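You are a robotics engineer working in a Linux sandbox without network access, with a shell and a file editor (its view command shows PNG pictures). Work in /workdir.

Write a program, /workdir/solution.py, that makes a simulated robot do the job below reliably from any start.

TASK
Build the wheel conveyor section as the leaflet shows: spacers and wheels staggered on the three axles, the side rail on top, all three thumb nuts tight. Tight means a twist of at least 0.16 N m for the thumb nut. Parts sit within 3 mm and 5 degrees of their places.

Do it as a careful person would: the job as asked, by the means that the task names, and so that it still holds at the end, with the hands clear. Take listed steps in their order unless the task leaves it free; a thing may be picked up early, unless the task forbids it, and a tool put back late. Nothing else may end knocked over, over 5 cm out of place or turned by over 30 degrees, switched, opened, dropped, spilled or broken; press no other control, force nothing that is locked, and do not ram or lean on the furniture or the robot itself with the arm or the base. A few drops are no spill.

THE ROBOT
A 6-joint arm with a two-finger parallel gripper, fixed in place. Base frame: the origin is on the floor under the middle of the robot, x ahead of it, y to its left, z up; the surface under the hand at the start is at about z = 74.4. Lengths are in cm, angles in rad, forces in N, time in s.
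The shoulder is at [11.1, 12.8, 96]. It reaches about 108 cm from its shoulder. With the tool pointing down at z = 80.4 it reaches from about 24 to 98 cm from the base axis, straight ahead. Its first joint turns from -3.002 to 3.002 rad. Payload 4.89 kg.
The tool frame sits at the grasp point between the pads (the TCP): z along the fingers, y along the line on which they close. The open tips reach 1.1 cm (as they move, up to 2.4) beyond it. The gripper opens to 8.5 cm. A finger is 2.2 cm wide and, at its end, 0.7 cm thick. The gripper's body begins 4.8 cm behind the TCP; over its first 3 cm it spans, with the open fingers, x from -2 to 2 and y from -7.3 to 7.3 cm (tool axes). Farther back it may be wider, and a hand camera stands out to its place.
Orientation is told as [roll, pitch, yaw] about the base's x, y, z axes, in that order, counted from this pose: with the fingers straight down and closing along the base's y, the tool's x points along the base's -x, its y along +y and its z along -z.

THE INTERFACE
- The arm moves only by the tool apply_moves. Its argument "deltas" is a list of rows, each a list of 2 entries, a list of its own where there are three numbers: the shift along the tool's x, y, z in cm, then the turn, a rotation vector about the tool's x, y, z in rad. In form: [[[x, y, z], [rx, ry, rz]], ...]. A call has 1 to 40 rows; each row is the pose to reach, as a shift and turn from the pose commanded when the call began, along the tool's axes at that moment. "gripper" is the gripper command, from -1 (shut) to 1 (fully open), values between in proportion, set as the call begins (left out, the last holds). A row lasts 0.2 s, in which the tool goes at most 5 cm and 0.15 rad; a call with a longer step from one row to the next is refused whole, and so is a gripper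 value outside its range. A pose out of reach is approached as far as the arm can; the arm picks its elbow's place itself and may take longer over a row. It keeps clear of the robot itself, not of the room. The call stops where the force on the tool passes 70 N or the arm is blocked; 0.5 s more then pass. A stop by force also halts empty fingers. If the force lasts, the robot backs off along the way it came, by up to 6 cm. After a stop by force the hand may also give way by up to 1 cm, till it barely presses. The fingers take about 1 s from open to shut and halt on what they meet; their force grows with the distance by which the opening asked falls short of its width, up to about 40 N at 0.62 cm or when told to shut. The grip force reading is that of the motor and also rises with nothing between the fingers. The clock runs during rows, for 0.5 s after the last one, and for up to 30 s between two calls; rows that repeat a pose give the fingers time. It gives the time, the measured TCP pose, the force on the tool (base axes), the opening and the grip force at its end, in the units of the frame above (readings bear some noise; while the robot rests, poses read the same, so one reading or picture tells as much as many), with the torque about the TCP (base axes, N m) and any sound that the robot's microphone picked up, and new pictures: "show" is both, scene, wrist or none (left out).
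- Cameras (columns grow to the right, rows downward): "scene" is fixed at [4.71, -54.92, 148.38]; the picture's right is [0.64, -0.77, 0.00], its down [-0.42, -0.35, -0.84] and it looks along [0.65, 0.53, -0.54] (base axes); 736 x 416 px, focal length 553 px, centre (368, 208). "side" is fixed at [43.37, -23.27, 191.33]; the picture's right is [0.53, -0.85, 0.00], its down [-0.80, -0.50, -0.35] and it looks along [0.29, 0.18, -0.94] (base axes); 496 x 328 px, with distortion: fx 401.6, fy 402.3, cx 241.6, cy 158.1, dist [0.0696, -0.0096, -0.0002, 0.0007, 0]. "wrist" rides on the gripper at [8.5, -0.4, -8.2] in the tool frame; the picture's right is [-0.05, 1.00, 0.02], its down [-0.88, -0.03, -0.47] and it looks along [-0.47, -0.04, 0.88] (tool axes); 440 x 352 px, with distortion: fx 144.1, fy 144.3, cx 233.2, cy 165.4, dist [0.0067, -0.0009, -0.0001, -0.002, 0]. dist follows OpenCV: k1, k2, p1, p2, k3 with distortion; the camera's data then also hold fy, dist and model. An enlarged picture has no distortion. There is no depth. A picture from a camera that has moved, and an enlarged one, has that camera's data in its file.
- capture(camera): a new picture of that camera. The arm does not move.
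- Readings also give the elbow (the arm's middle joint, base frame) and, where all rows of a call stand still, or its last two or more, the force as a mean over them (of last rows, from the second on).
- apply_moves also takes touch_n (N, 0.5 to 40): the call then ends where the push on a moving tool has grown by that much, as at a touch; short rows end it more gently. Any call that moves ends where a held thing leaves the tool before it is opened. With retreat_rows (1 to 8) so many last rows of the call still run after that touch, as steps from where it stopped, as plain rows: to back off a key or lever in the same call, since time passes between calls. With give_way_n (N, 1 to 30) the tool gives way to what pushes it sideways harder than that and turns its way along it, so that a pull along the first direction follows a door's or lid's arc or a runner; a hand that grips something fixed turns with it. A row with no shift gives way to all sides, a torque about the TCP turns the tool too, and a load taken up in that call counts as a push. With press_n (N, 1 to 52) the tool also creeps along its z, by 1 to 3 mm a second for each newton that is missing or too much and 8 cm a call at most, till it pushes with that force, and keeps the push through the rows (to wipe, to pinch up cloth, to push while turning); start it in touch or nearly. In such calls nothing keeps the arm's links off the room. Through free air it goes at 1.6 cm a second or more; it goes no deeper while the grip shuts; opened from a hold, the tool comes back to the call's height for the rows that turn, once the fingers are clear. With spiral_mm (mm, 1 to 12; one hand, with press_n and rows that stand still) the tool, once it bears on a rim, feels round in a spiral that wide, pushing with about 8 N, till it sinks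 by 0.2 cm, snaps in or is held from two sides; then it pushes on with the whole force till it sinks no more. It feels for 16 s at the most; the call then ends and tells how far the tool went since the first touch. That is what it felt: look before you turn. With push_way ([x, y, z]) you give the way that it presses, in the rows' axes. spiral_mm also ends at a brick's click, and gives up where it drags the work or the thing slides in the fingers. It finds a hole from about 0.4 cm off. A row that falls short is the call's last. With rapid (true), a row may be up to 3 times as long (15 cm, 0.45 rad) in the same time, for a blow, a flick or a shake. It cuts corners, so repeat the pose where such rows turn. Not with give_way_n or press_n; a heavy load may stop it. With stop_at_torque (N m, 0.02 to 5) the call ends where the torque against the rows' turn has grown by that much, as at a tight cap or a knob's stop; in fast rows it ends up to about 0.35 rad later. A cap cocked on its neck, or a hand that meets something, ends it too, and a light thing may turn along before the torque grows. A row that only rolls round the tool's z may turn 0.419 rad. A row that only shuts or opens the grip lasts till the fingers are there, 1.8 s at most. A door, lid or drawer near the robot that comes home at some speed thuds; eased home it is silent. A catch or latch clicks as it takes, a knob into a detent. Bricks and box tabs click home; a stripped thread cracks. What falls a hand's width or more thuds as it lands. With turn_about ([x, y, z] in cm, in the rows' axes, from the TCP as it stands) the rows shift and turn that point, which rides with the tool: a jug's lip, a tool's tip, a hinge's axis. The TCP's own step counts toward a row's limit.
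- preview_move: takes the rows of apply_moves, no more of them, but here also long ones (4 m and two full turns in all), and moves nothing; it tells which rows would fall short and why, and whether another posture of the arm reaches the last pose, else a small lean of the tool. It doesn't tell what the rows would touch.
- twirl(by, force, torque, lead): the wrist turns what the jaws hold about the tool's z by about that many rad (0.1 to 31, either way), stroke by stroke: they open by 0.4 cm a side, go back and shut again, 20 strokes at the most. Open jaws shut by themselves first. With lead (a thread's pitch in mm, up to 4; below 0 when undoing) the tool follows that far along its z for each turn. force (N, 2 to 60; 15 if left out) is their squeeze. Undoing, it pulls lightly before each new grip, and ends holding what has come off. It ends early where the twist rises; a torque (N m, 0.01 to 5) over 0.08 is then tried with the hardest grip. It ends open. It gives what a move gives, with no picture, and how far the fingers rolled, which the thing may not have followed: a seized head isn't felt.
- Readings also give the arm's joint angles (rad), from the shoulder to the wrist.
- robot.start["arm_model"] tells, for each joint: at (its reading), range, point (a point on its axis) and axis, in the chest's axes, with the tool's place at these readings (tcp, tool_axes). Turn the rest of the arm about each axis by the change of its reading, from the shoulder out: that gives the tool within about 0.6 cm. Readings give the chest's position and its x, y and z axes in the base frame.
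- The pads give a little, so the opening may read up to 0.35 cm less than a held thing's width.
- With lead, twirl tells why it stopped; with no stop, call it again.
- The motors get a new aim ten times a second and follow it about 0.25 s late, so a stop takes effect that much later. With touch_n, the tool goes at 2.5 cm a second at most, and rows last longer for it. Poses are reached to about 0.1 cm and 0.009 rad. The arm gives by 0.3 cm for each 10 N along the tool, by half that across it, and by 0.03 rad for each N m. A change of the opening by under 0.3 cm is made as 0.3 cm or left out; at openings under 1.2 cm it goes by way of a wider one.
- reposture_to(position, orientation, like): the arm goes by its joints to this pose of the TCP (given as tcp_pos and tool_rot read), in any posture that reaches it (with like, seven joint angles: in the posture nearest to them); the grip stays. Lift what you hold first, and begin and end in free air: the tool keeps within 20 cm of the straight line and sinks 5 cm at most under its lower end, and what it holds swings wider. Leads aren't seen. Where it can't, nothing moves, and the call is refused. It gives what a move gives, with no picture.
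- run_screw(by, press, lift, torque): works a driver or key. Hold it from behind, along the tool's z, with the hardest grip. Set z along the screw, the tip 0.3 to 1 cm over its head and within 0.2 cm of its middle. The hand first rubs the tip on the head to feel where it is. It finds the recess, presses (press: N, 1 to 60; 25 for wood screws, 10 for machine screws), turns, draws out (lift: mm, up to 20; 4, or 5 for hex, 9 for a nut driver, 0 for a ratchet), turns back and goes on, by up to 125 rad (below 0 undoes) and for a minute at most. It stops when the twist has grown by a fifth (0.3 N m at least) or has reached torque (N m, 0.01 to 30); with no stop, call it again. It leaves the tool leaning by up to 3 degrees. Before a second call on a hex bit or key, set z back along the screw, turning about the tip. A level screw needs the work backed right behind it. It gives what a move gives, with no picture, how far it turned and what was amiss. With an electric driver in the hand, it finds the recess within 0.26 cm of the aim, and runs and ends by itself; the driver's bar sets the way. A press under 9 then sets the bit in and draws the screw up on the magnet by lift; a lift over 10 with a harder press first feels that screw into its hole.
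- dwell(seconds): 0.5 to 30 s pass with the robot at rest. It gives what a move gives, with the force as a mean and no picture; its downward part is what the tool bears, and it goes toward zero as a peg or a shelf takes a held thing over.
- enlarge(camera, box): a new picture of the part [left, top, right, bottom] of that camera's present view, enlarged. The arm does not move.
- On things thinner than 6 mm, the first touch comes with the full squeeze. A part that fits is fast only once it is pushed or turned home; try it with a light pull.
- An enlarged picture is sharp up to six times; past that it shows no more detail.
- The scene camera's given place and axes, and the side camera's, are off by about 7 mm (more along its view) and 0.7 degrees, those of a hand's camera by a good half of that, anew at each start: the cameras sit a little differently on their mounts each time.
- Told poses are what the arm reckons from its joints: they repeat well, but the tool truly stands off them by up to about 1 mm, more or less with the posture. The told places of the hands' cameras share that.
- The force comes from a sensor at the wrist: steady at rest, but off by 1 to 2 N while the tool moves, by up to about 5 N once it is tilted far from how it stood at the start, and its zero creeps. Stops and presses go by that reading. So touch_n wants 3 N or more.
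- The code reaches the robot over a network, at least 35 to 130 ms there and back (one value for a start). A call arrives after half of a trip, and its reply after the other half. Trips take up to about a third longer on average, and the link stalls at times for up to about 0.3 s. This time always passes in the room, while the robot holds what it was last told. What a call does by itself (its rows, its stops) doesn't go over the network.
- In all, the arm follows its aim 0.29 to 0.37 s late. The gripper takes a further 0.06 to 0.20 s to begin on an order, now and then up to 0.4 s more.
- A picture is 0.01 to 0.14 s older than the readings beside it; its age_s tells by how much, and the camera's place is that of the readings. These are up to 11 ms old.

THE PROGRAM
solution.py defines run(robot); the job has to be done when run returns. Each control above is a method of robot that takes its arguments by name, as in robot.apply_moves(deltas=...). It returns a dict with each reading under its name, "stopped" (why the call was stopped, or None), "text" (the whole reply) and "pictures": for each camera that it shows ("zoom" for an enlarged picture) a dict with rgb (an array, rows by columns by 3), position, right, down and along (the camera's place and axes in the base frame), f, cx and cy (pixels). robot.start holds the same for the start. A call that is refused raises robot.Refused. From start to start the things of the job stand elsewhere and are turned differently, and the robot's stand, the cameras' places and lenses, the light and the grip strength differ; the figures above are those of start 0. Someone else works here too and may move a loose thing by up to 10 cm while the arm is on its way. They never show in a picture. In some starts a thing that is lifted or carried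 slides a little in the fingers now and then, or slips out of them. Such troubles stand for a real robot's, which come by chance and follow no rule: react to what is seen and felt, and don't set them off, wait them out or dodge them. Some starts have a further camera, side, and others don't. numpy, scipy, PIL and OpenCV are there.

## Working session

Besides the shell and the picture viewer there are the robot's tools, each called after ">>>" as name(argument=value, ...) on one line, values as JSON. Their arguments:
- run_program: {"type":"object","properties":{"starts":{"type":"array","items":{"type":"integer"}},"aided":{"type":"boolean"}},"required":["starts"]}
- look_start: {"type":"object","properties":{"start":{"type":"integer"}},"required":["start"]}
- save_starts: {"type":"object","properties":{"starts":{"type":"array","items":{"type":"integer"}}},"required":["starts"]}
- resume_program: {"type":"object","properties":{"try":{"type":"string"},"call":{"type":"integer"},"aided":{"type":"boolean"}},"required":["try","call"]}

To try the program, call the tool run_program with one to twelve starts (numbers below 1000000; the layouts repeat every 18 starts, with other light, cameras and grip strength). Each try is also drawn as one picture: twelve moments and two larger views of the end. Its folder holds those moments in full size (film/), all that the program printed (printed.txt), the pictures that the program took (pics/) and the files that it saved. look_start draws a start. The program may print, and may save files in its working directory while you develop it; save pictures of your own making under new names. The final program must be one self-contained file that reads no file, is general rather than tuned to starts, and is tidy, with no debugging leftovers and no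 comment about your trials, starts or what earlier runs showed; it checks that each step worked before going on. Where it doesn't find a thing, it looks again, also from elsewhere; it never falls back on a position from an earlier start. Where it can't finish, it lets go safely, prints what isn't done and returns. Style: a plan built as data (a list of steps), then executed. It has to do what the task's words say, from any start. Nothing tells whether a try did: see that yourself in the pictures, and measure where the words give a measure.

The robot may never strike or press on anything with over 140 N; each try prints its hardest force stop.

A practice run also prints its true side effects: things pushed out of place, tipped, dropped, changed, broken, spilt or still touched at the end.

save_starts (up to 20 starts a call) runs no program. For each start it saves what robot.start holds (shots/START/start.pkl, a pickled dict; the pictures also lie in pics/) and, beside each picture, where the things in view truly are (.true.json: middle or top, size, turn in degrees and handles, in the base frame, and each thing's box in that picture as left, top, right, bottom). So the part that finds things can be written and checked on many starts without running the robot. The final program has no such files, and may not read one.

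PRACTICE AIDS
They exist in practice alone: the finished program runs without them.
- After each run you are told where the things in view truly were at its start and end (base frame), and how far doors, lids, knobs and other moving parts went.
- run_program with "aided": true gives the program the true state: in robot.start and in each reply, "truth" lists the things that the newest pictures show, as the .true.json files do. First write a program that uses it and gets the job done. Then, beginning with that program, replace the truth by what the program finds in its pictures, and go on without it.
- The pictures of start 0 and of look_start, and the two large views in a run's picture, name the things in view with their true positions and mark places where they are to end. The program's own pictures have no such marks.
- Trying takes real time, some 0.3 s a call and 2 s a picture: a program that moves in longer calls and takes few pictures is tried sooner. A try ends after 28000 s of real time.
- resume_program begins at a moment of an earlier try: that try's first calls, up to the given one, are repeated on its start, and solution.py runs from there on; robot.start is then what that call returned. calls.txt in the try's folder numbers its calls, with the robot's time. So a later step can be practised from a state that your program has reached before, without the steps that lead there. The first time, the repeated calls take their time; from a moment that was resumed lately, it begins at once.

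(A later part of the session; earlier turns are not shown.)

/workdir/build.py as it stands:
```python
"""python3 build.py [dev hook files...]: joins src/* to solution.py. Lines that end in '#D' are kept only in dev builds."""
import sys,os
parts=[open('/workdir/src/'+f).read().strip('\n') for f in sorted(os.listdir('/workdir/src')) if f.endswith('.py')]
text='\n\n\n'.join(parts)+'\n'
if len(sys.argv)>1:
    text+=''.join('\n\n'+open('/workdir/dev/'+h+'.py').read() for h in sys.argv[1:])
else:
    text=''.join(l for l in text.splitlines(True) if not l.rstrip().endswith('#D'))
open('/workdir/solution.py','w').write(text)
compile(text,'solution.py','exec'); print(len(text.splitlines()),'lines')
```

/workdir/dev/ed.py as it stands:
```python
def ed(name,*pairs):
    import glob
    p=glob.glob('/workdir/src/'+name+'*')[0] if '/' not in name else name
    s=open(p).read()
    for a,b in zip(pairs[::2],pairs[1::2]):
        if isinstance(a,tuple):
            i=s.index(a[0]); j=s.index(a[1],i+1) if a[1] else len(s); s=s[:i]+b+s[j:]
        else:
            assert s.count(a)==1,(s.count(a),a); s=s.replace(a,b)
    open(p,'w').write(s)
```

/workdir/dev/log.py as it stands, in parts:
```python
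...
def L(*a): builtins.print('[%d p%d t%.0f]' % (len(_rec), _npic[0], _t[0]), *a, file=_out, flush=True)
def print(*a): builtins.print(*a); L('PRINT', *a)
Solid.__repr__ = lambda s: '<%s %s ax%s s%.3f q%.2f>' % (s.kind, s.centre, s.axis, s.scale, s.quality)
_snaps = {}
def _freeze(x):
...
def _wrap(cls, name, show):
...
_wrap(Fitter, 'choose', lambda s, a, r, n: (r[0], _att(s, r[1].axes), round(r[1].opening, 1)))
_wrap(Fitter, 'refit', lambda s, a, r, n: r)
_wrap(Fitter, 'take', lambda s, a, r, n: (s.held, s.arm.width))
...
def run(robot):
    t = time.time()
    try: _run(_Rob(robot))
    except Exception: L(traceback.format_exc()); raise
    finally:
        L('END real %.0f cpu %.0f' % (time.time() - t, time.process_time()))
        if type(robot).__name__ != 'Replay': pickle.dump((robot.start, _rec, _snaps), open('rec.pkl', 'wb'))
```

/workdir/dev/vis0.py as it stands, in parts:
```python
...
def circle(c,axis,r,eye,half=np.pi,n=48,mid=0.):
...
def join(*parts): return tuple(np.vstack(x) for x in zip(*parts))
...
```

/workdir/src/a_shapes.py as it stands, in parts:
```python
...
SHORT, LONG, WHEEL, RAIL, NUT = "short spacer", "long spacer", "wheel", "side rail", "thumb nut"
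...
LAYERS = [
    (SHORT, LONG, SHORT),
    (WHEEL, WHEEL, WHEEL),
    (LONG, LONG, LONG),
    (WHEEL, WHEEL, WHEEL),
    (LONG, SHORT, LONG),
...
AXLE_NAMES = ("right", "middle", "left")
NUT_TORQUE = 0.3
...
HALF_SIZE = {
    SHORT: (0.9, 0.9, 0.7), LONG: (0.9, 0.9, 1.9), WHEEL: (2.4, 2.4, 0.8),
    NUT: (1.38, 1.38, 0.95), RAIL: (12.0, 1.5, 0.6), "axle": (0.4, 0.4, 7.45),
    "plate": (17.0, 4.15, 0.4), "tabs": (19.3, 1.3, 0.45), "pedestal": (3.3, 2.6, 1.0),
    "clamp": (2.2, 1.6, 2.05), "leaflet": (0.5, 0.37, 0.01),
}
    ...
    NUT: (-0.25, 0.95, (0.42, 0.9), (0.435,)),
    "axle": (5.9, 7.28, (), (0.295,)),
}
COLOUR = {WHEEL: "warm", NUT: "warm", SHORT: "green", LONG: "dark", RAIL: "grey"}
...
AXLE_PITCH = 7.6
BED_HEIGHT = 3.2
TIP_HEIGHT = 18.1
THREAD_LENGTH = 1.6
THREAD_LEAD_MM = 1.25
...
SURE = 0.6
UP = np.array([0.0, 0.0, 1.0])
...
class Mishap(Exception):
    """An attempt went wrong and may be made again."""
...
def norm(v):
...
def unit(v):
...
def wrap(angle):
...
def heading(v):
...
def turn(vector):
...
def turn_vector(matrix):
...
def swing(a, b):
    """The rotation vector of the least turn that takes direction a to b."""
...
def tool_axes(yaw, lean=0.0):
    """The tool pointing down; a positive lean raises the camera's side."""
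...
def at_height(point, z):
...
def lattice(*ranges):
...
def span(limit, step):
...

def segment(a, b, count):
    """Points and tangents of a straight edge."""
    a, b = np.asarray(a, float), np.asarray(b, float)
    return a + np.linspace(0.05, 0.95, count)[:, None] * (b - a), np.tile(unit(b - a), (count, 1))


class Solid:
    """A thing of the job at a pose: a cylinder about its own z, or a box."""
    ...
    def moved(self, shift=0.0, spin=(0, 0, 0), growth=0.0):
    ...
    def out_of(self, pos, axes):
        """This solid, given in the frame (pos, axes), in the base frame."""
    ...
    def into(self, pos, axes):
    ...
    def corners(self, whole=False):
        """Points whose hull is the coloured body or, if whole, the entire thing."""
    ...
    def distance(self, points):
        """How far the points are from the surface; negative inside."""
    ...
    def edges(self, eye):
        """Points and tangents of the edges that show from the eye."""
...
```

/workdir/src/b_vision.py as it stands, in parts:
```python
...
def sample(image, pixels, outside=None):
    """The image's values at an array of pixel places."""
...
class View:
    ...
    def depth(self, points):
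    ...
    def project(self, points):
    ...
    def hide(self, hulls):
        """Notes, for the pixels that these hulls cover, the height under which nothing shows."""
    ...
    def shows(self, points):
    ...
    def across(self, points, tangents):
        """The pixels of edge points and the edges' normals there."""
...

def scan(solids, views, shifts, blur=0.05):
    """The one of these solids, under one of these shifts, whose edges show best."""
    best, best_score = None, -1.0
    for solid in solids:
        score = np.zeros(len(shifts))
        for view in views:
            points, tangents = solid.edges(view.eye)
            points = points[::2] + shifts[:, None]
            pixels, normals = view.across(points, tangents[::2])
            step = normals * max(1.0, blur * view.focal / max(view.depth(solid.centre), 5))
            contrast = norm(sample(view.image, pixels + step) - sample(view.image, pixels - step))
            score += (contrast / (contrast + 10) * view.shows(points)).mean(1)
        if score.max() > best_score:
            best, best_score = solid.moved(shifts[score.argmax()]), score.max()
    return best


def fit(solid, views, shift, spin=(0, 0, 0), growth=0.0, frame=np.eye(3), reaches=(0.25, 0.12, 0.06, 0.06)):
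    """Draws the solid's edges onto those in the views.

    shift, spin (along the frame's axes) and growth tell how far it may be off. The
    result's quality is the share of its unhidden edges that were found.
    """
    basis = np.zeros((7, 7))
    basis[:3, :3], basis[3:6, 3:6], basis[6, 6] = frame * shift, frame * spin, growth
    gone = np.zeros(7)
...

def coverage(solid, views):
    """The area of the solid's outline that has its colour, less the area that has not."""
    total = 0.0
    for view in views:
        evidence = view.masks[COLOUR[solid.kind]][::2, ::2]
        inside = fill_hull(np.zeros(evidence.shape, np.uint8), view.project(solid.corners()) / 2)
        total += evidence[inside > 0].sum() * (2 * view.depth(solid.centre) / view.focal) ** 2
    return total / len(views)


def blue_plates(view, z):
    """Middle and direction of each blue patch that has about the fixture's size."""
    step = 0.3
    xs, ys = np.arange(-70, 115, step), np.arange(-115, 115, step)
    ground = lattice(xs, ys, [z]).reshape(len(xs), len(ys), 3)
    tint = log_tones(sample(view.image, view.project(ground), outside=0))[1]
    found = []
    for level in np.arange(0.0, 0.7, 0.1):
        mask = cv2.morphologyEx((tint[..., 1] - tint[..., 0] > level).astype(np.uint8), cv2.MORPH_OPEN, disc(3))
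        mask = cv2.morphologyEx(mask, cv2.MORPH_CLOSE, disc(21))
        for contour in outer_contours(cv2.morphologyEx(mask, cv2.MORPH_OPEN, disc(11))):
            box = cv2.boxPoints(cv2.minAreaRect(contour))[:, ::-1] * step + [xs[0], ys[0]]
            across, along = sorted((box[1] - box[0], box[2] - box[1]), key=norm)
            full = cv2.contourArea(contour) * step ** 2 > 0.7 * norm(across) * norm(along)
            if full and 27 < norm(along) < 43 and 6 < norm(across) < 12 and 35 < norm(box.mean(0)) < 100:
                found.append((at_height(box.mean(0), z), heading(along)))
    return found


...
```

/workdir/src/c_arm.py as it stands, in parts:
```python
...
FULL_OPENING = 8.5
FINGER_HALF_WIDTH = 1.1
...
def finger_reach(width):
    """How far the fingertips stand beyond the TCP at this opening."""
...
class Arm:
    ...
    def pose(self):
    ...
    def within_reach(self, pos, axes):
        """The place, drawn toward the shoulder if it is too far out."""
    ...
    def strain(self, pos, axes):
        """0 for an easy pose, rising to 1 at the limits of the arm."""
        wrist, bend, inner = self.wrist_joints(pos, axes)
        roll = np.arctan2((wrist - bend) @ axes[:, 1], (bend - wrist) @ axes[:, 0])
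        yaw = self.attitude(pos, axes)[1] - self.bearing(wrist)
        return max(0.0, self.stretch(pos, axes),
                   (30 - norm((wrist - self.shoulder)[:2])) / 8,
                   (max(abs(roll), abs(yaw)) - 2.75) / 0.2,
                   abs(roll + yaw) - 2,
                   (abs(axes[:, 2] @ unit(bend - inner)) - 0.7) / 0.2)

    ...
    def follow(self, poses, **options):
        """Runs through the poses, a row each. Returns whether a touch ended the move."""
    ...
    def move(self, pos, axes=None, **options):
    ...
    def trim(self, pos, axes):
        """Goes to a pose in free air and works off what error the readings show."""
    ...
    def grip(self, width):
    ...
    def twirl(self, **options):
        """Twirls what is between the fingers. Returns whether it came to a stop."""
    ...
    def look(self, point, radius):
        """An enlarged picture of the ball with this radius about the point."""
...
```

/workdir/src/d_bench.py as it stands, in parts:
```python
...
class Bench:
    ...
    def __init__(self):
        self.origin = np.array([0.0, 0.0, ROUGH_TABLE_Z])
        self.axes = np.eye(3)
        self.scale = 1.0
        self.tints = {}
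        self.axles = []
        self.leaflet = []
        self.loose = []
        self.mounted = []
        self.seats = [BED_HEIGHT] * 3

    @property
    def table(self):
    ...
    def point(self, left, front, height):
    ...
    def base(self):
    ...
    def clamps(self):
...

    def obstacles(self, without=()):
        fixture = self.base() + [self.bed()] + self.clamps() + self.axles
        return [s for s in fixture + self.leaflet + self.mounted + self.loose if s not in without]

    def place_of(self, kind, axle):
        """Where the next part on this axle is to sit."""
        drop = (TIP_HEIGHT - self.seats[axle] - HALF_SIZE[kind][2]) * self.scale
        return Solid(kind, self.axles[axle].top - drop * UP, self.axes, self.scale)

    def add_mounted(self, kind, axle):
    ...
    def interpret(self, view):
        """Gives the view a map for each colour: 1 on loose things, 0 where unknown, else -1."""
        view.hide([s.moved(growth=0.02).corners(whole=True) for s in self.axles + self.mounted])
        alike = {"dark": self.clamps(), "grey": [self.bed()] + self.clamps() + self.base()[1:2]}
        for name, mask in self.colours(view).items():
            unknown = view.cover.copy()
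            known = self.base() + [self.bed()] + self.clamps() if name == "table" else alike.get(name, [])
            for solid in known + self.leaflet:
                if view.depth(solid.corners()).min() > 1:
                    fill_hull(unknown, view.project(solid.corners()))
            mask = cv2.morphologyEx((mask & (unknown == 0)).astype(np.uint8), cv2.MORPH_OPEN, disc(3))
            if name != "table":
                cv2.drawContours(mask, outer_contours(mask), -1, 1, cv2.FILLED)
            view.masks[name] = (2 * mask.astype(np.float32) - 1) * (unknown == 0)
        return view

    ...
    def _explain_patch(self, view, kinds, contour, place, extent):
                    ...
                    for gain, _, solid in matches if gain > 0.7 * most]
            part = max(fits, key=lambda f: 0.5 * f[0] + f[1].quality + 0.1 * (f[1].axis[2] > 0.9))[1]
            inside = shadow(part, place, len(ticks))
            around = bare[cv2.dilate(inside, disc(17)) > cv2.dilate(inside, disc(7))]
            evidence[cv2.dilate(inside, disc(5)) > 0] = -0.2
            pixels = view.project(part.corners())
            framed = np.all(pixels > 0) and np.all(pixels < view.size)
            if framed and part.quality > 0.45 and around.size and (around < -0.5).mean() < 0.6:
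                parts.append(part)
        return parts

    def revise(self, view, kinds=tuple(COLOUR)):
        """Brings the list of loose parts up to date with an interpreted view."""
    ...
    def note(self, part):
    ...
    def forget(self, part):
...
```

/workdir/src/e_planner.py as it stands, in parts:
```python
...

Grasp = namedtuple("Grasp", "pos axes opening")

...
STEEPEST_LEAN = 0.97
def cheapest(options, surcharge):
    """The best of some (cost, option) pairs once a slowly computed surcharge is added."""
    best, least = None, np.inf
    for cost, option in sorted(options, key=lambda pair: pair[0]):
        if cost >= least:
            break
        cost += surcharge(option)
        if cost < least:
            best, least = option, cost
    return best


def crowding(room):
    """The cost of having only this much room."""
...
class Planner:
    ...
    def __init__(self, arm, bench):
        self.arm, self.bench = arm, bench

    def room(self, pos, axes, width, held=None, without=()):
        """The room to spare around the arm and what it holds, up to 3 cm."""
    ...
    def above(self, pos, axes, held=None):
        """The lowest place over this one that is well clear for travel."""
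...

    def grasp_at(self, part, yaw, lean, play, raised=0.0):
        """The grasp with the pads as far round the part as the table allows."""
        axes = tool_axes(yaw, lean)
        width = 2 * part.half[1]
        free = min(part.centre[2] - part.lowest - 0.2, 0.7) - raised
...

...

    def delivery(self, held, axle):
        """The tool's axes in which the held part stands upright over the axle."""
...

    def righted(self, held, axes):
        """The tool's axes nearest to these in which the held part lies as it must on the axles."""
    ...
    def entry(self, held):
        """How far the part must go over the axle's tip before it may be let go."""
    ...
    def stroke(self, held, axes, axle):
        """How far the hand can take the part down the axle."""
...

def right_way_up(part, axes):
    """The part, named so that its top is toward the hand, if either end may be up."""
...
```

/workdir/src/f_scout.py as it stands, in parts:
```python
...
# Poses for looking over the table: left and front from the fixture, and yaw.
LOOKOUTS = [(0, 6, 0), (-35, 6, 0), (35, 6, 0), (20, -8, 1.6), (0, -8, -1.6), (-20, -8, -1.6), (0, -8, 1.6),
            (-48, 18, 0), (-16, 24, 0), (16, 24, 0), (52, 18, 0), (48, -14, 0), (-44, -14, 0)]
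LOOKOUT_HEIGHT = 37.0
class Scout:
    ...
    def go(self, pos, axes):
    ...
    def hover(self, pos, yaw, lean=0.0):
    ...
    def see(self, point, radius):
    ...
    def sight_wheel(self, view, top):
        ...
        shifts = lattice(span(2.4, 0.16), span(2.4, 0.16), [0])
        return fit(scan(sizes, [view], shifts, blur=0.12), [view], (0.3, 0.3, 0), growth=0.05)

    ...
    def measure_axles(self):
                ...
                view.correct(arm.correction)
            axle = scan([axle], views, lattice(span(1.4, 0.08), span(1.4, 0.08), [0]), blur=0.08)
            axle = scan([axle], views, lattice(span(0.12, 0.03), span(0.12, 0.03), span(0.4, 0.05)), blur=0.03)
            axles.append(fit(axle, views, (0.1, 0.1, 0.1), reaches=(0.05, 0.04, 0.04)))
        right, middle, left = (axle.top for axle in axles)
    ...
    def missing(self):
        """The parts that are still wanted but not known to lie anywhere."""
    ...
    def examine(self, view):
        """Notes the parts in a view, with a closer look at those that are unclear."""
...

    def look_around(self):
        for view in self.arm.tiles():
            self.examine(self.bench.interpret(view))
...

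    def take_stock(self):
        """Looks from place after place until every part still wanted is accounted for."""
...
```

```bash
cd /workdir && python3 - <<'E'
import sys; sys.path.insert(0,'/workdir/dev')
from ed import ed
ed('a_','"axle": (0.4, 0.4, 7.45)','"axle": (0.4, 0.4, 7.5)','"axle": (5.9, 7.28,','"axle": (5.95, 7.33,','BED_HEIGHT = 3.2','BED_HEIGHT = 3.0','TIP_HEIGHT = 18.1','TIP_HEIGHT = 18.0',
'''def segment(a, b, count):''','''def directions(count):
    """Directions spread evenly over a sphere, from the top down."""
    z = 1 - (2 * np.arange(count) + 1) / count
    a = np.arange(count) * np.pi * (3 - np.sqrt(5))
    return np.c_[np.sqrt(1 - z * z) * np.cos(a), np.sqrt(1 - z * z) * np.sin(a), z]


def segment(a, b, count):''')
ed('b_',('def scan(','def fit('),'''def scan(solids, views, shifts, blur=0.05, by_colour=False):
    """Each solid under the shift at which its edges show best; the best solid comes first."""
    ranking = []
    for solid in solids:
        score = np.zeros(len(shifts))
        for view in views:
            points, tangents = (column[::2] for column in solid.edges(view.eye))
            pixels, normals = view.across(points + shifts[:, None], tangents)
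            step = normals * max(1.0, blur * view.focal / max(view.depth(solid.centre), 5))
            contrast = norm(sample(view.image, pixels + step) - sample(view.image, pixels - step))
            score += (contrast / (contrast + 10) * view.shows(points + shifts[:, None])).mean(1)
            if by_colour:
                body = solid.moved(growth=-0.15).corners() + shifts[:, None]
                score += 0.4 * sample(view.masks[COLOUR[solid.kind]], view.project(body), outside=0).mean(1)
        ranking.append((-score.max(), solid.moved(shifts[score.argmax()])))
    return [solid for _, solid in sorted(ranking, key=lambda entry: entry[0])]


def best(solids):
    return max(solids, key=lambda solid: solid.quality)


''',('def coverage(','def blue_plates'),'''def colour_votes(views, colour, points, size):
    """How well the views agree, from -1 to 1, that a thing of this colour and size is at each point."""
    votes = []
    for view in views:
        pixels = max(1, int(size * view.focal / max(view.depth(points.mean((0, 1))), 10)))
        votes.append(sample(cv2.blur(view.masks[colour], (pixels, pixels)), view.project(points), outside=0))
    return np.mean(votes, 0)


''')
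ed('c_','(30 - norm((wrist - self.shoulder)[:2])) / 8,','(23 - norm(inner - self.shoulder)) / 6,')
ed('d_','''        self.mounted = []
''','''        self.mounted = []
        self.nuts = {}
''',('    def obstacles(self','    def place_of'),'''    def assembly(self):
        return self.axles + self.mounted + list(self.nuts.values())

    def obstacles(self, without=()):
        fixture = self.base() + [self.bed()] + self.clamps()
        return [s for s in fixture + self.assembly() + self.leaflet + self.loose if s not in without]

    def clearance(self, points):
        return np.min([solid.distance(points) for solid in self.obstacles()], 0)

''','for s in self.axles + self.mounted])','for s in self.assembly()])',
'''                parts.append(part)
''','''                if min(solid.distance(part.corners()).min() for solid in self.base()) < -0.15:
                    part.quality = min(part.quality, SURE)
                parts.append(part)
''')
ed('e_','best, least = None, np.inf','chosen, least = None, np.inf','''            best, least = option, cost
    return best''','''            chosen, least = option, cost
    return chosen''',
'''        self.arm, self.bench = arm, bench
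''','''        self.arm, self.bench = arm, bench
        self.tried = []
''',
('    def grasp_at(','    def delivery'),'''    def grasp_at(self, part, axes, width, play, raised=0.0):
        """The grasp with the pads as far round the part as what it rests on allows."""
        free = min(part.centre[2] - part.lowest - 0.2, 0.7) - raised
        corner = FINGER_HALF_WIDTH * abs(axes[2, 0])
        beyond = min((free - corner) / -axes[2, 2], 1.0)
        return Grasp(part.centre - (finger_reach(width) - beyond) * axes[:, 2], axes, width, width + play)

    def closing_lines(self, part):
        """The directions along which the pads may close on the part, each with its width."""
        if part.kind == RAIL:
            lines = [(side * part.axes[:, k], 2 * part.half[k]) for k in (1, 2) for side in (1, -1)]
        else:
            level = self.bench.axes[:, 0] if abs(part.axis[2]) > 0.99 else np.cross(part.axis, UP)
            level = unit(level - (level @ part.axis) * part.axis)
            lines = [(turn(k * np.pi / 12 * part.axis) @ level, 2 * part.half[0]) for k in range(24)]
            lines += [(side * part.axis, 2 * part.half[2]) for side in (1, -1)]
        return [(line, width) for line, width in lines if abs(line[2]) < 0.75]

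    def grasp(self, part):
        """The best grasp on the part, if possible one in which it can be stood on an axle."""
        options = []
        for (line, width), lean in itertools.product(self.closing_lines(part), span(0.96, 0.16)):
            down = unit(line[2] * line - UP)
            axes = turn(lean * line) @ np.c_[np.cross(line, down), line, down]
            tilt = norm(swing(-UP, axes[:, 2]))
            tilt_after = slant(right_way_up(part, axes).into(part.centre, axes))
            strain = self.arm.strain(self.grasp_at(part, axes, width, 0).pos + UP, axes)
            if strain < 1 and tilt < STEEPEST_LEAN and tilt_after < np.pi / 2 + 0.85:
                turning = abs(wrap(heading(line) - np.pi / 2 - self.bench.facing))
                cost = 2 * tilt + (tilt_after if tilt_after < STEEPEST_LEAN else 5) + 0.8 * strain + 0.1 * turning
                options += [(cost - 0.6 * play + 2.5 * raised, self.grasp_at(part, axes, width, play, raised))
                            for play in (1.6, 0.7) for raised in (0, 0.3)]

        def surcharge(grasp):
            room = 3.0
            for rise, width in [(0, grasp.opening), (0, grasp.width)] + [(z, grasp.opening) for z in (2, 4, 7, 10, 13)]:
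                pos = self.arm.within_reach(grasp.pos + rise * UP, grasp.axes)
                room = min(room, self.room(pos, grasp.axes, width, without=[part]))
                if room < 0:
                    return np.inf
            sight = np.linspace(part.centre, grasp.pos + 4 * UP + grasp.axes @ self.arm.lens.eye, 20)
            hidden = any(solid.distance(sight).min() < 0.3 for solid in self.bench.obstacles([part]))
            repeats = sum(norm(old.pos - grasp.pos) < 2 and np.trace(old.axes.T @ grasp.axes) > 2.85 for old in self.tried)
            return crowding(room) + hidden + 0.7 * repeats

        return cheapest(options, surcharge)

    def resting_place(self, held):
        """The tool pose that sets the held part on a free spot, standing if it can, else lying."""
        bench = self.bench
        spots = bench.origin + lattice(span(44, 2), np.arange(-4, 23, 2), [0]) @ bench.axes.T
        from_arm = norm((spots - self.arm.shoulder)[:, :2])
        merit = np.minimum(bench.clearance(spots), 12) - 0.02 * norm(spots - self.arm.pos)
        spot = spots[np.argmax(merit - np.maximum(np.abs(from_arm - 60) - 15, 0))]
        options = []
        for yaw in span(2.6, 0.4):
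            axes = tool_axes(bench.facing + yaw)
            axis = axes @ held.axis
            axes = turn(swing(axis, UP if slant(held) < STEEPEST_LEAN + 0.1 else unit(at_height(axis, 0)))) @ axes
            part = held.out_of(np.zeros(3), axes)
            pos = spot - at_height(part.centre, part.lowest)
            if self.arm.strain(pos, axes) < 1:
                options.append((self.arm.strain(pos, axes) + 0.2 * abs(yaw), (pos, axes)))
        upright = (spot + 3 * UP, tool_axes(bench.facing))
        return cheapest(options, lambda pose: crowding(self.room(pose[0] + UP, pose[1], self.arm.width + 1))) or upright

''','Grasp = namedtuple("Grasp", "pos axes opening")','Grasp = namedtuple("Grasp", "pos axes width opening")',
'''def right_way_up(''','''def slant(held):
    """How far the tool has to lean for the held part to be upright."""
    return np.arccos(np.clip(-held.axis[2], -1, 1))


def right_way_up(''')
ed('f_','fit(scan(sizes, [view], shifts, blur=0.12), [view]','fit(scan(sizes, [view], shifts, blur=0.12)[0], [view]',
'[0]), blur=0.08)\n','[0]), blur=0.08)[0]\n','blur=0.03)\n','blur=0.03)[0]\n',
('    def take_stock(self):',None),'''    def circle(self, middle, radius):
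        """Views of a place from four sides."""
        views = []
        for yaw in self.bench.facing + np.array([-2.2, -0.7, 0.7, 2.2]):
            self.hover(at_height(middle + 8 * tool_axes(yaw)[:, 0], self.bench.table + 25), yaw)
            views.append(self.arm.look(middle, radius))
            views[-1].hide([part.moved(growth=0.1).corners() for part in self.bench.loose if part.quality > SURE])
        return [self.bench.interpret(view) for view in views]

    def likeliest_place(self, kind, views, middle, radius):
        """The free point near the middle where the views show this part's colour, if any."""
        bench = self.bench
        ground = at_height(middle, bench.table) + lattice(span(radius, 0.3), span(radius, 0.3), [0])
        points = ground + np.arange(0.7, min(middle[2] - bench.table + radius, 19), 0.3)[:, None, None] * UP
        votes = sum(colour_votes(views, COLOUR[kind], points, k * HALF_SIZE[kind][1]) for k in (0.8, 1.6)) / 2
        points, votes = points[votes > 0.1], votes[votes > 0.1]
        free = bench.clearance(points) > 0.4
        return points[free][votes[free].argmax()] if free.any() else None

    def study(self, kind, place):
        """Finds the pose of a part that doesn't rest flat on the table."""
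        bench = self.bench
        views = self.circle(place, norm(np.array(HALF_SIZE[kind])) + 2.5)
        if kind == RAIL:
            guesses = [Solid(kind, place, turn(yaw * UP) @ turn([0, pitch, 0]) @ turn([roll, 0, 0]), bench.scale)
                       for yaw, pitch, roll in lattice(np.arange(0, np.pi, 0.05), span(0.08, 0.08), [0])]
        else:
            place = self.likeliest_place(kind, views, place, 3)
            if place is None:
                return
            axes = directions(140)[:140 if kind == NUT else 70]
            guesses = [Solid(kind, place, turn(swing(UP, axis)), bench.scale) for axis in axes]
        guesses = scan(guesses, views, lattice(*[span(1.0, 0.33)] * 3), blur=0.2, by_colour=True)
        part = best(fit(guess, views, [0.5] * 3, [0.3] * 3, reaches=(0.4, 0.25, 0.12, 0.06, 0.06)) for guess in guesses[:10])
        L('   study', place, part)  #D
        if part.quality > 0.5:
            part.quality = max(part.quality, 0.8)
            bench.note(part)

    def search_near(self, middle, radius):
        """Looks for missing parts that may lie on the fixture or on one another."""
        views = self.circle(at_height(middle, self.bench.table + 5), radius)
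        for kind in self.missing():
            place = self.likeliest_place(kind, views, at_height(middle, self.bench.table + 5), radius)
            L('   search_near', kind, place)  #D
            if place is not None:
                self.study(kind, place)

    def glance(self, place):
        self.hover(at_height(place, self.bench.table + 28), self.bench.facing)
        self.examine(self.see(at_height(place, self.bench.table), 24 if RAIL in self.missing() else 15))

    def take_stock(self):
        """Looks from place after place until every part still wanted is accounted for."""
        bench = self.bench
        searches = [(self.look_around, bench.point(left, front, LOOKOUT_HEIGHT), bench.facing + yaw)
                    for left, front, yaw in LOOKOUTS]
        if self.last_seen is not None:
            searches.sort(key=lambda search: norm(search[1] - self.last_seen))
            searches[:1] = [(self.glance, self.last_seen), (self.search_near, self.last_seen, 14), searches[0]]
        searches += [(self.search_near, bench.point(left, 0, 0), 14) for left in (-10, 10)]
        for search, *arguments in searches:
            if not self.missing():
                return
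            self.arm.grip(FULL_OPENING)
            search(*arguments)
''','''    def look_around(self):
''','''    def look_around(self, pos, yaw):
        self.hover(pos, yaw)
''','LOOKOUTS = [(0, 6, 0), (-35, 6, 0), (35, 6, 0),','LOOKOUTS = [(0, 10, 0), (-33, 8, 0), (33, 8, 0),')
E
cat > src/g_fitter.py <<'E'
# ---------------------------------------------------------------- assembling

def search_pattern(spacing, reach):
    """Offsets on a triangular grid, the likeliest first; errors are greatest along x."""
    grid = lattice(span(8, 1), span(4, 1)) @ [[spacing, 0, 0], [spacing / 2, spacing * 0.87, 0]]
    odds = norm(grid * [1, 1.8, 0])
    return grid[np.argsort(odds)][1:(odds < reach).sum()]


def between_pads(part):
    """A part given in the tool frame, centred and squared as the closing pads leave it."""
    along = part.axes[:, 0] if part.kind == RAIL else part.axis
    squared = unit(along * ([0, 1, 0] if abs(along[1]) > 0.7 else [1, 0, 1]))
    return part.moved(part.centre * [0, -1, 0], swing(along, squared))


class Fitter(Scout):
    """Takes the parts and puts them on the axles."""

    def choose(self, kind):
        """The part of this kind that lies nearest to the fixture and can be taken, with its grasp."""
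        parts = [part for part in self.bench.loose if part.kind == kind and part.quality > SURE]
        bed = self.bench.bed()
        for part in sorted(parts, key=lambda part: bed.distance(at_height(part.centre, bed.centre[2]))):
            grasp = self.planner.grasp(part)
            if grasp:
                return part, grasp
        raise Mishap(f"no {kind} lies where it can be taken")

    def refit(self, part, margin):
        """A new view of a loose part, and the part as that view shows it."""
        view = self.see(part.centre, norm(part.half) + margin)
        view.hide([other.corners() for other in self.bench.loose if other is not part])
        shifts = lattice(span(0.6, 0.1), span(0.6, 0.1), [0])
        guesses = [part] + scan([part], [view], shifts, blur=0.08)
        return view, best(fit(guess, [view], (0.3, 0.3, 0), (0, 0, 0.1)) for guess in guesses)

    def take(self, part, grasp):
        """Grips and lifts the part, looking at it twice more on the way down."""
        arm, bench = self.arm, self.bench
        self.last_seen = part.centre
        self.planner.tried.append(grasp)
        arm.grip(grasp.opening)
        self.go(grasp.pos + 7 * UP, grasp.axes)
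        first_view, seen = self.refit(part, 4)
        bench.forget(part)
        bench.revise(first_view)
        if seen.quality < 0.5:
            raise Mishap(f"the {part.kind} is no longer where it was")
        bench.note(seen)
        squaring = turn(turn_vector(seen.axes @ part.axes.T) * (part.kind == RAIL or abs(part.axis[2]) < 0.9))
        pos, axes = seen.centre + squaring @ (grasp.pos - part.centre), squaring @ grasp.axes
        if self.planner.room(pos + 0.05 * UP, axes, grasp.opening, without=[seen]) < -0.1:
            raise Mishap(f"something is in the way of the {part.kind}")
        bench.forget(seen)
        if arm.move(pos, axes, step=0.5, touch_n=7):
            raise Mishap(f"the fingers met something over the {part.kind}")
        view, last = self.refit(seen, 0.8)
        if last.quality > SURE and norm(last.centre - seen.centre) > 0.2:
            seen = last
        elif last.quality > SURE:
            seen = fit(last, [first_view, view], [0.1] * 3, (0, 0, 0.05), growth=0.01, reaches=(0.12, 0.06, 0.06))
        arm.grip(0.0)
        if abs(arm.width - grasp.width) > 0.45:
            arm.grip(grasp.opening)
            raise Mishap(f"the fingers didn't close on the {part.kind}")
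        self.held = between_pads(right_way_up(seen, arm.axes).into(*arm.pose))
        if arm.move(arm.within_reach(arm.aim[0] + 2.5 * UP, axes), step=0.5, touch_n=15):
            self.let_go()
            raise Mishap(f"the {part.kind} is caught")

    def check_grip(self):
        """Measures how the part sits in the fingers now."""
        arm = self.arm
        if arm.width < 2 * self.held.half[1] - 0.5:
            raise Mishap(f"the {self.held.kind} has left the fingers")
        part = self.held.out_of(*arm.pose)
        view = arm.look(part.centre + (part.kind == RAIL) * 6 * arm.axes[:, 0], min(norm(part.half) + 1.2, 7))
        spin, reaches = (0, 0.05, 0.03 if part.kind == RAIL else 0), (0.1, 0.05, 0.05)
        plumb = np.c_[np.cross(arm.axes[:, 1], UP), arm.axes[:, 1], UP]
        sunk = scan([part], [view], lattice([0], [0], np.arange(-1.2, 0.2, 0.04)))[0]
        sunk = fit(sunk, [view], (0, 0.1, 0.2), spin, frame=plumb, reaches=reaches)
        tilts = [part.moved(spin=angle * arm.axes[:, 1]) for angle in span(0.3, 0.06)]
        slid = scan(tilts, [view], lattice(span(1.0, 0.08), [0], np.arange(-1.2, 0.5, 0.2)) @ plumb.T, blur=0.06)[0]
        slid = fit(slid, [view], (0.3, 0.1, 0.3), spin, frame=plumb, reaches=reaches)
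        L('   grip q %.2f %.2f' % (sunk.quality, slid.quality), (sunk.centre - part.centre) @ arm.axes, (slid.centre - part.centre) @ arm.axes)  #D
        sideways = norm((slid.centre - sunk.centre)[:2])
        part = slid if slid.quality + 0.4 * sideways > sunk.quality + 0.1 else sunk
        if part.quality < 0.4:
            raise Mishap(f"the {part.kind} doesn't sit square in the fingers")
        self.held = part.into(*arm.pose)

    def feel_down(self, over, depth):
        """Lowers the held part from the tool place `over`, trying places nearby where it catches."""
        arm = self.arm
        axes = arm.aim[1]
        sideways = turn((heading(axes[:, 1]) - np.pi / 2) * UP)
        deepest, places = -np.inf, []
        while arm.move(over - depth * UP, step=0.25, touch_n=5):
            sunk = (over - arm.pos)[2]
            if sunk > depth - 0.1:
                break
            if sunk > deepest + 0.3:
                pattern = search_pattern(0.18, 0.6) if sunk < THREAD_LENGTH / 2 else search_pattern(0.07, 0.3)
                deepest, places = sunk, list(over + pattern @ sideways.T)
            elif places:
                lifted = over - (sunk - 0.3) * UP
                over = places.pop(0)
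                arm.follow([(lifted, axes)] * 2 + [(at_height(over, lifted[2]), axes)])
            else:
                raise Mishap(f"the {self.held.kind} didn't go onto the axle")
        return over

    def thread(self, axle):
        """Takes the held part down the axle as far as the hand can go."""
        arm, planner = self.arm, self.planner
        tip = self.bench.axles[axle].top
        axes = planner.delivery(self.held, axle)
        self.go(tip - axes @ self.held.bottom + 2 * UP, axes)
        self.check_grip()
        axes = planner.righted(self.held, axes)
        over = tip - axes @ self.held.bottom
        arm.trim(over + 0.6 * UP, axes)
        over = self.feel_down(over, planner.entry(self.held))
        if self.held.kind != NUT:
            arm.move(over - planner.stroke(self.held, axes, axle) * UP, step=0.5, touch_n=10)

    def let_go(self):
        self.held, self.last_seen, width = None, self.arm.pos, self.arm.width
        self.arm.grip(width + 1.1)

    def set_aside(self):
        """Puts the held part down on the table, so that it can be taken afresh."""
        pos, axes = self.planner.resting_place(self.held)
        self.go(pos + 3 * UP, axes)
        self.arm.move(pos - UP, step=0.2, touch_n=4)
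        self.let_go()

    def on_axle(self, kind, axle):
        """The part that is on this axle over those already mounted, or None."""
        arm, bench = self.arm, self.bench
        seat = bench.place_of(kind, axle)
        tip = bench.axles[axle].top
        arm.move(arm.within_reach(at_height(arm.aim[0], max(arm.aim[0][2], tip[2] + 6)), arm.aim[1]), step=2.0)
        for yaw in bench.facing + np.array([0, 0.6, -0.6]):
            self.hover(tip + tool_axes(yaw) @ [3, 0, -6], yaw)
            for rise in (1.2 if kind == NUT else 0.2, (tip - seat.bottom)[2] + 0.2):
                view = arm.look(seat.centre + rise / 2 * UP, min(rise / 3 + norm(seat.half) + 0.7, 10))
                view.hide([other.corners() for other in bench.mounted])
                guess = scan([seat], [view], lattice([0], [0], np.arange(-0.2, rise, 0.05)))[0]
                part = fit(guess, [view], (0.05, 0.05, 0.1), reaches=(0.1, 0.06, 0.06))
                if part.quality > (0.5 if rise < 0.5 else SURE):
                    return part
        return None

    def mount(self, kind, axle):
        """Puts a part on the axle and checks that it is there."""
        arm, bench = self.arm, self.bench
        seat = bench.place_of(kind, axle)
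        self.take(*self.choose(kind))
        if slant(self.held) > STEEPEST_LEAN + 0.1:
            raise Mishap(f"the {kind} has to be put down and taken another way")
        threaded = kind != NUT
        try:
            self.thread(axle)
        except Mishap:
            threaded = False
            if arm.width > 0.5 or norm((arm.pos - seat.centre)[:2]) > 3:
                raise
        self.let_go()
        part = self.on_axle(kind, axle) or (seat if threaded else None)
        if part is None:
            raise Mishap(f"the {kind} is not on the axle")
        if kind == NUT:
            bench.nuts[axle] = part
        elif norm(part.centre - seat.centre) < 0.5:
            bench.add_mounted(kind, axle)
        else:
            bench.note(part)
            raise Mishap(f"the {kind} hangs on the axle")
        self.wanted[kind] -= 1

    def twist_home(self):
        """Turns the nut between the fingers till the wrist reads the full twist. Returns whether it did."""
        arm = self.arm
        opening, slack = arm.width, arm.moment[2]
        arm.grip(0.0)
        for _ in range(50):
            pos, axes = arm.aim
            arm.move(pos, axes @ turn([0, 0, 0.02]), step=1.0, rest=1)
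            twist = arm.moment[2] - slack
            L('   twist %.2f' % twist)  #D
            if twist >= NUT_TORQUE or arm.strain(*arm.aim) > 0.9:
                break
        arm.grip(opening)
        return twist >= NUT_TORQUE

    def tighten(self, axle):
        """Runs the nut down till it is tight and is seen to sit on the rail."""
        arm, bench = self.arm, self.bench
        if axle not in bench.nuts:
            self.mount(NUT, axle)
        seat = bench.place_of(NUT, axle)
        for _ in range(7):
            nut = seat.moved((bench.nuts[axle].centre - seat.centre) * UP)
            grasp = self.planner.grasp_at(nut, tool_axes(bench.facing), 2 * nut.half[0], 1.0, raised=0.3)
            arm.grip(grasp.opening)
            self.go(grasp.pos + 4 * UP, grasp.axes)
            arm.move(grasp.pos, step=0.5, touch_n=7)
            tight = arm.twirl(by=31, force=20, torque=0.25, lead=THREAD_LEAD_MM) and self.twist_home()
            nut = self.on_axle(NUT, axle)
            if nut is None:
                del bench.nuts[axle]
                self.wanted[NUT] += 1
                raise Mishap("the thumb nut has left the axle")
            bench.nuts[axle] = nut
            if tight and norm(nut.centre - seat.centre) < 0.3:
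                return
        raise Mishap("the thumb nut doesn't run down")

    def free_hand(self):
        """Puts down what is still held and brings the hand up into free air."""
        if self.held and self.arm.width > 0.5:
            self.set_aside()
        elif self.held:
            self.let_go()
        self.arm.move(self.planner.above(*self.arm.aim))

    def recover(self):
        self.free_hand()
        if self.last_seen is not None:
            self.take_stock()

    def withdraw(self):
        self.free_hand()
        self.hover(self.bench.point(0, 20, LOOKOUT_HEIGHT), self.bench.facing)
E
cat > src/h_plan.py <<'E'
# ---------------------------------------------------------------- the plan

Step = namedtuple("Step", "goal action arguments", defaults=[()])
ATTEMPTS = 10


def build_plan():
    plan = [Step("find the fixture", Fitter.find_fixture),
            Step("feel the table's height", Fitter.touch_table),
            Step("find the leaflet", Fitter.find_leaflet),
            Step("calibrate the hand camera", Fitter.calibrate),
            Step("measure the axles", Fitter.measure_axles),
            Step("find the parts", Fitter.take_stock)]
    for level, layer in enumerate(LAYERS, 1):
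        plan += [Step(f"put a {kind} on the {AXLE_NAMES[axle]} axle (layer {level})", Fitter.mount, (kind, axle))
                 for axle, kind in enumerate(layer)]
    plan.append(Step("put the side rail on top", Fitter.mount, (RAIL, 1)))
    for axle, name in enumerate(AXLE_NAMES):
        plan.append(Step(f"set a thumb nut on the {name} axle", Fitter.mount, (NUT, axle)))
        plan.append(Step(f"tighten the {name} thumb nut", Fitter.tighten, (axle,)))
    return plan + [Step("take the hand clear", Fitter.withdraw)]


def carry_out(step, fitter):
    """Tries a step until it has worked. Returns whether it did."""
    for attempt in range(ATTEMPTS):
        try:
            if attempt:
                fitter.recover()
            step.action(fitter, *step.arguments)
            return True
        except (Mishap, fitter.robot.Refused) as mishap:
            print(f"{step.goal}: {mishap}")
    return False


def run(robot):
    fitter = Fitter(robot)
    plan = build_plan()
    for done, step in enumerate(plan):
        if not carry_out(step, fitter):
            carry_out(plan[-1], fitter)
            print("Not done:", "; ".join(left.goal for left in plan[done:-1]))
            return
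    print("The conveyor section is built and its thumb nuts are tight.")
E
python3 - <<'E'
import sys; sys.path.insert(0,'/workdir/dev')
from ed import ed
ed('/workdir/dev/log.py',"_wrap(Fitter, 'refit', lambda s, a, r, n: r)","_wrap(Fitter, 'refit', lambda s, a, r, n: r[1])\n_wrap(Scout, 'glance', lambda s, a, r, n: (dict(s.missing()), [p for p in s.bench.loose if p.quality < .8 or p.axis[2] < .9]))",
"def print(*a): builtins.print(*a); L('PRINT', *a)","def print(*a):\n    L('PRINT', *a)\n    if a[0][0] in 'NT': builtins.print(' '.join(a)[:70])",
"except Exception: L(traceback.format_exc()); raise","except Exception as e: L(traceback.format_exc()); builtins.print('EXCEPTION', repr(e))")
E
grep -h "twist [0-9-]" runs/015*/log.txt | awk '{printf "%.2f ", $5}'; python3 build.py log; rm -rf runs/012_start19 runs/015_start2[1345]
```

```text
0.17 0.47 0.16 0.67 0.15 0.36 0.64 0.52 0.16 0.34 0.16 0.14 0.45 0.15 0.56 0.16 0.71 0.19 0.21 0.20 0.20 0.20 0.21 0.18 0.21 0.72 0.16 0.50 0.34 0.11 0.11 0.11 0.47 0.12 0.52 0.31 1676 lines
```

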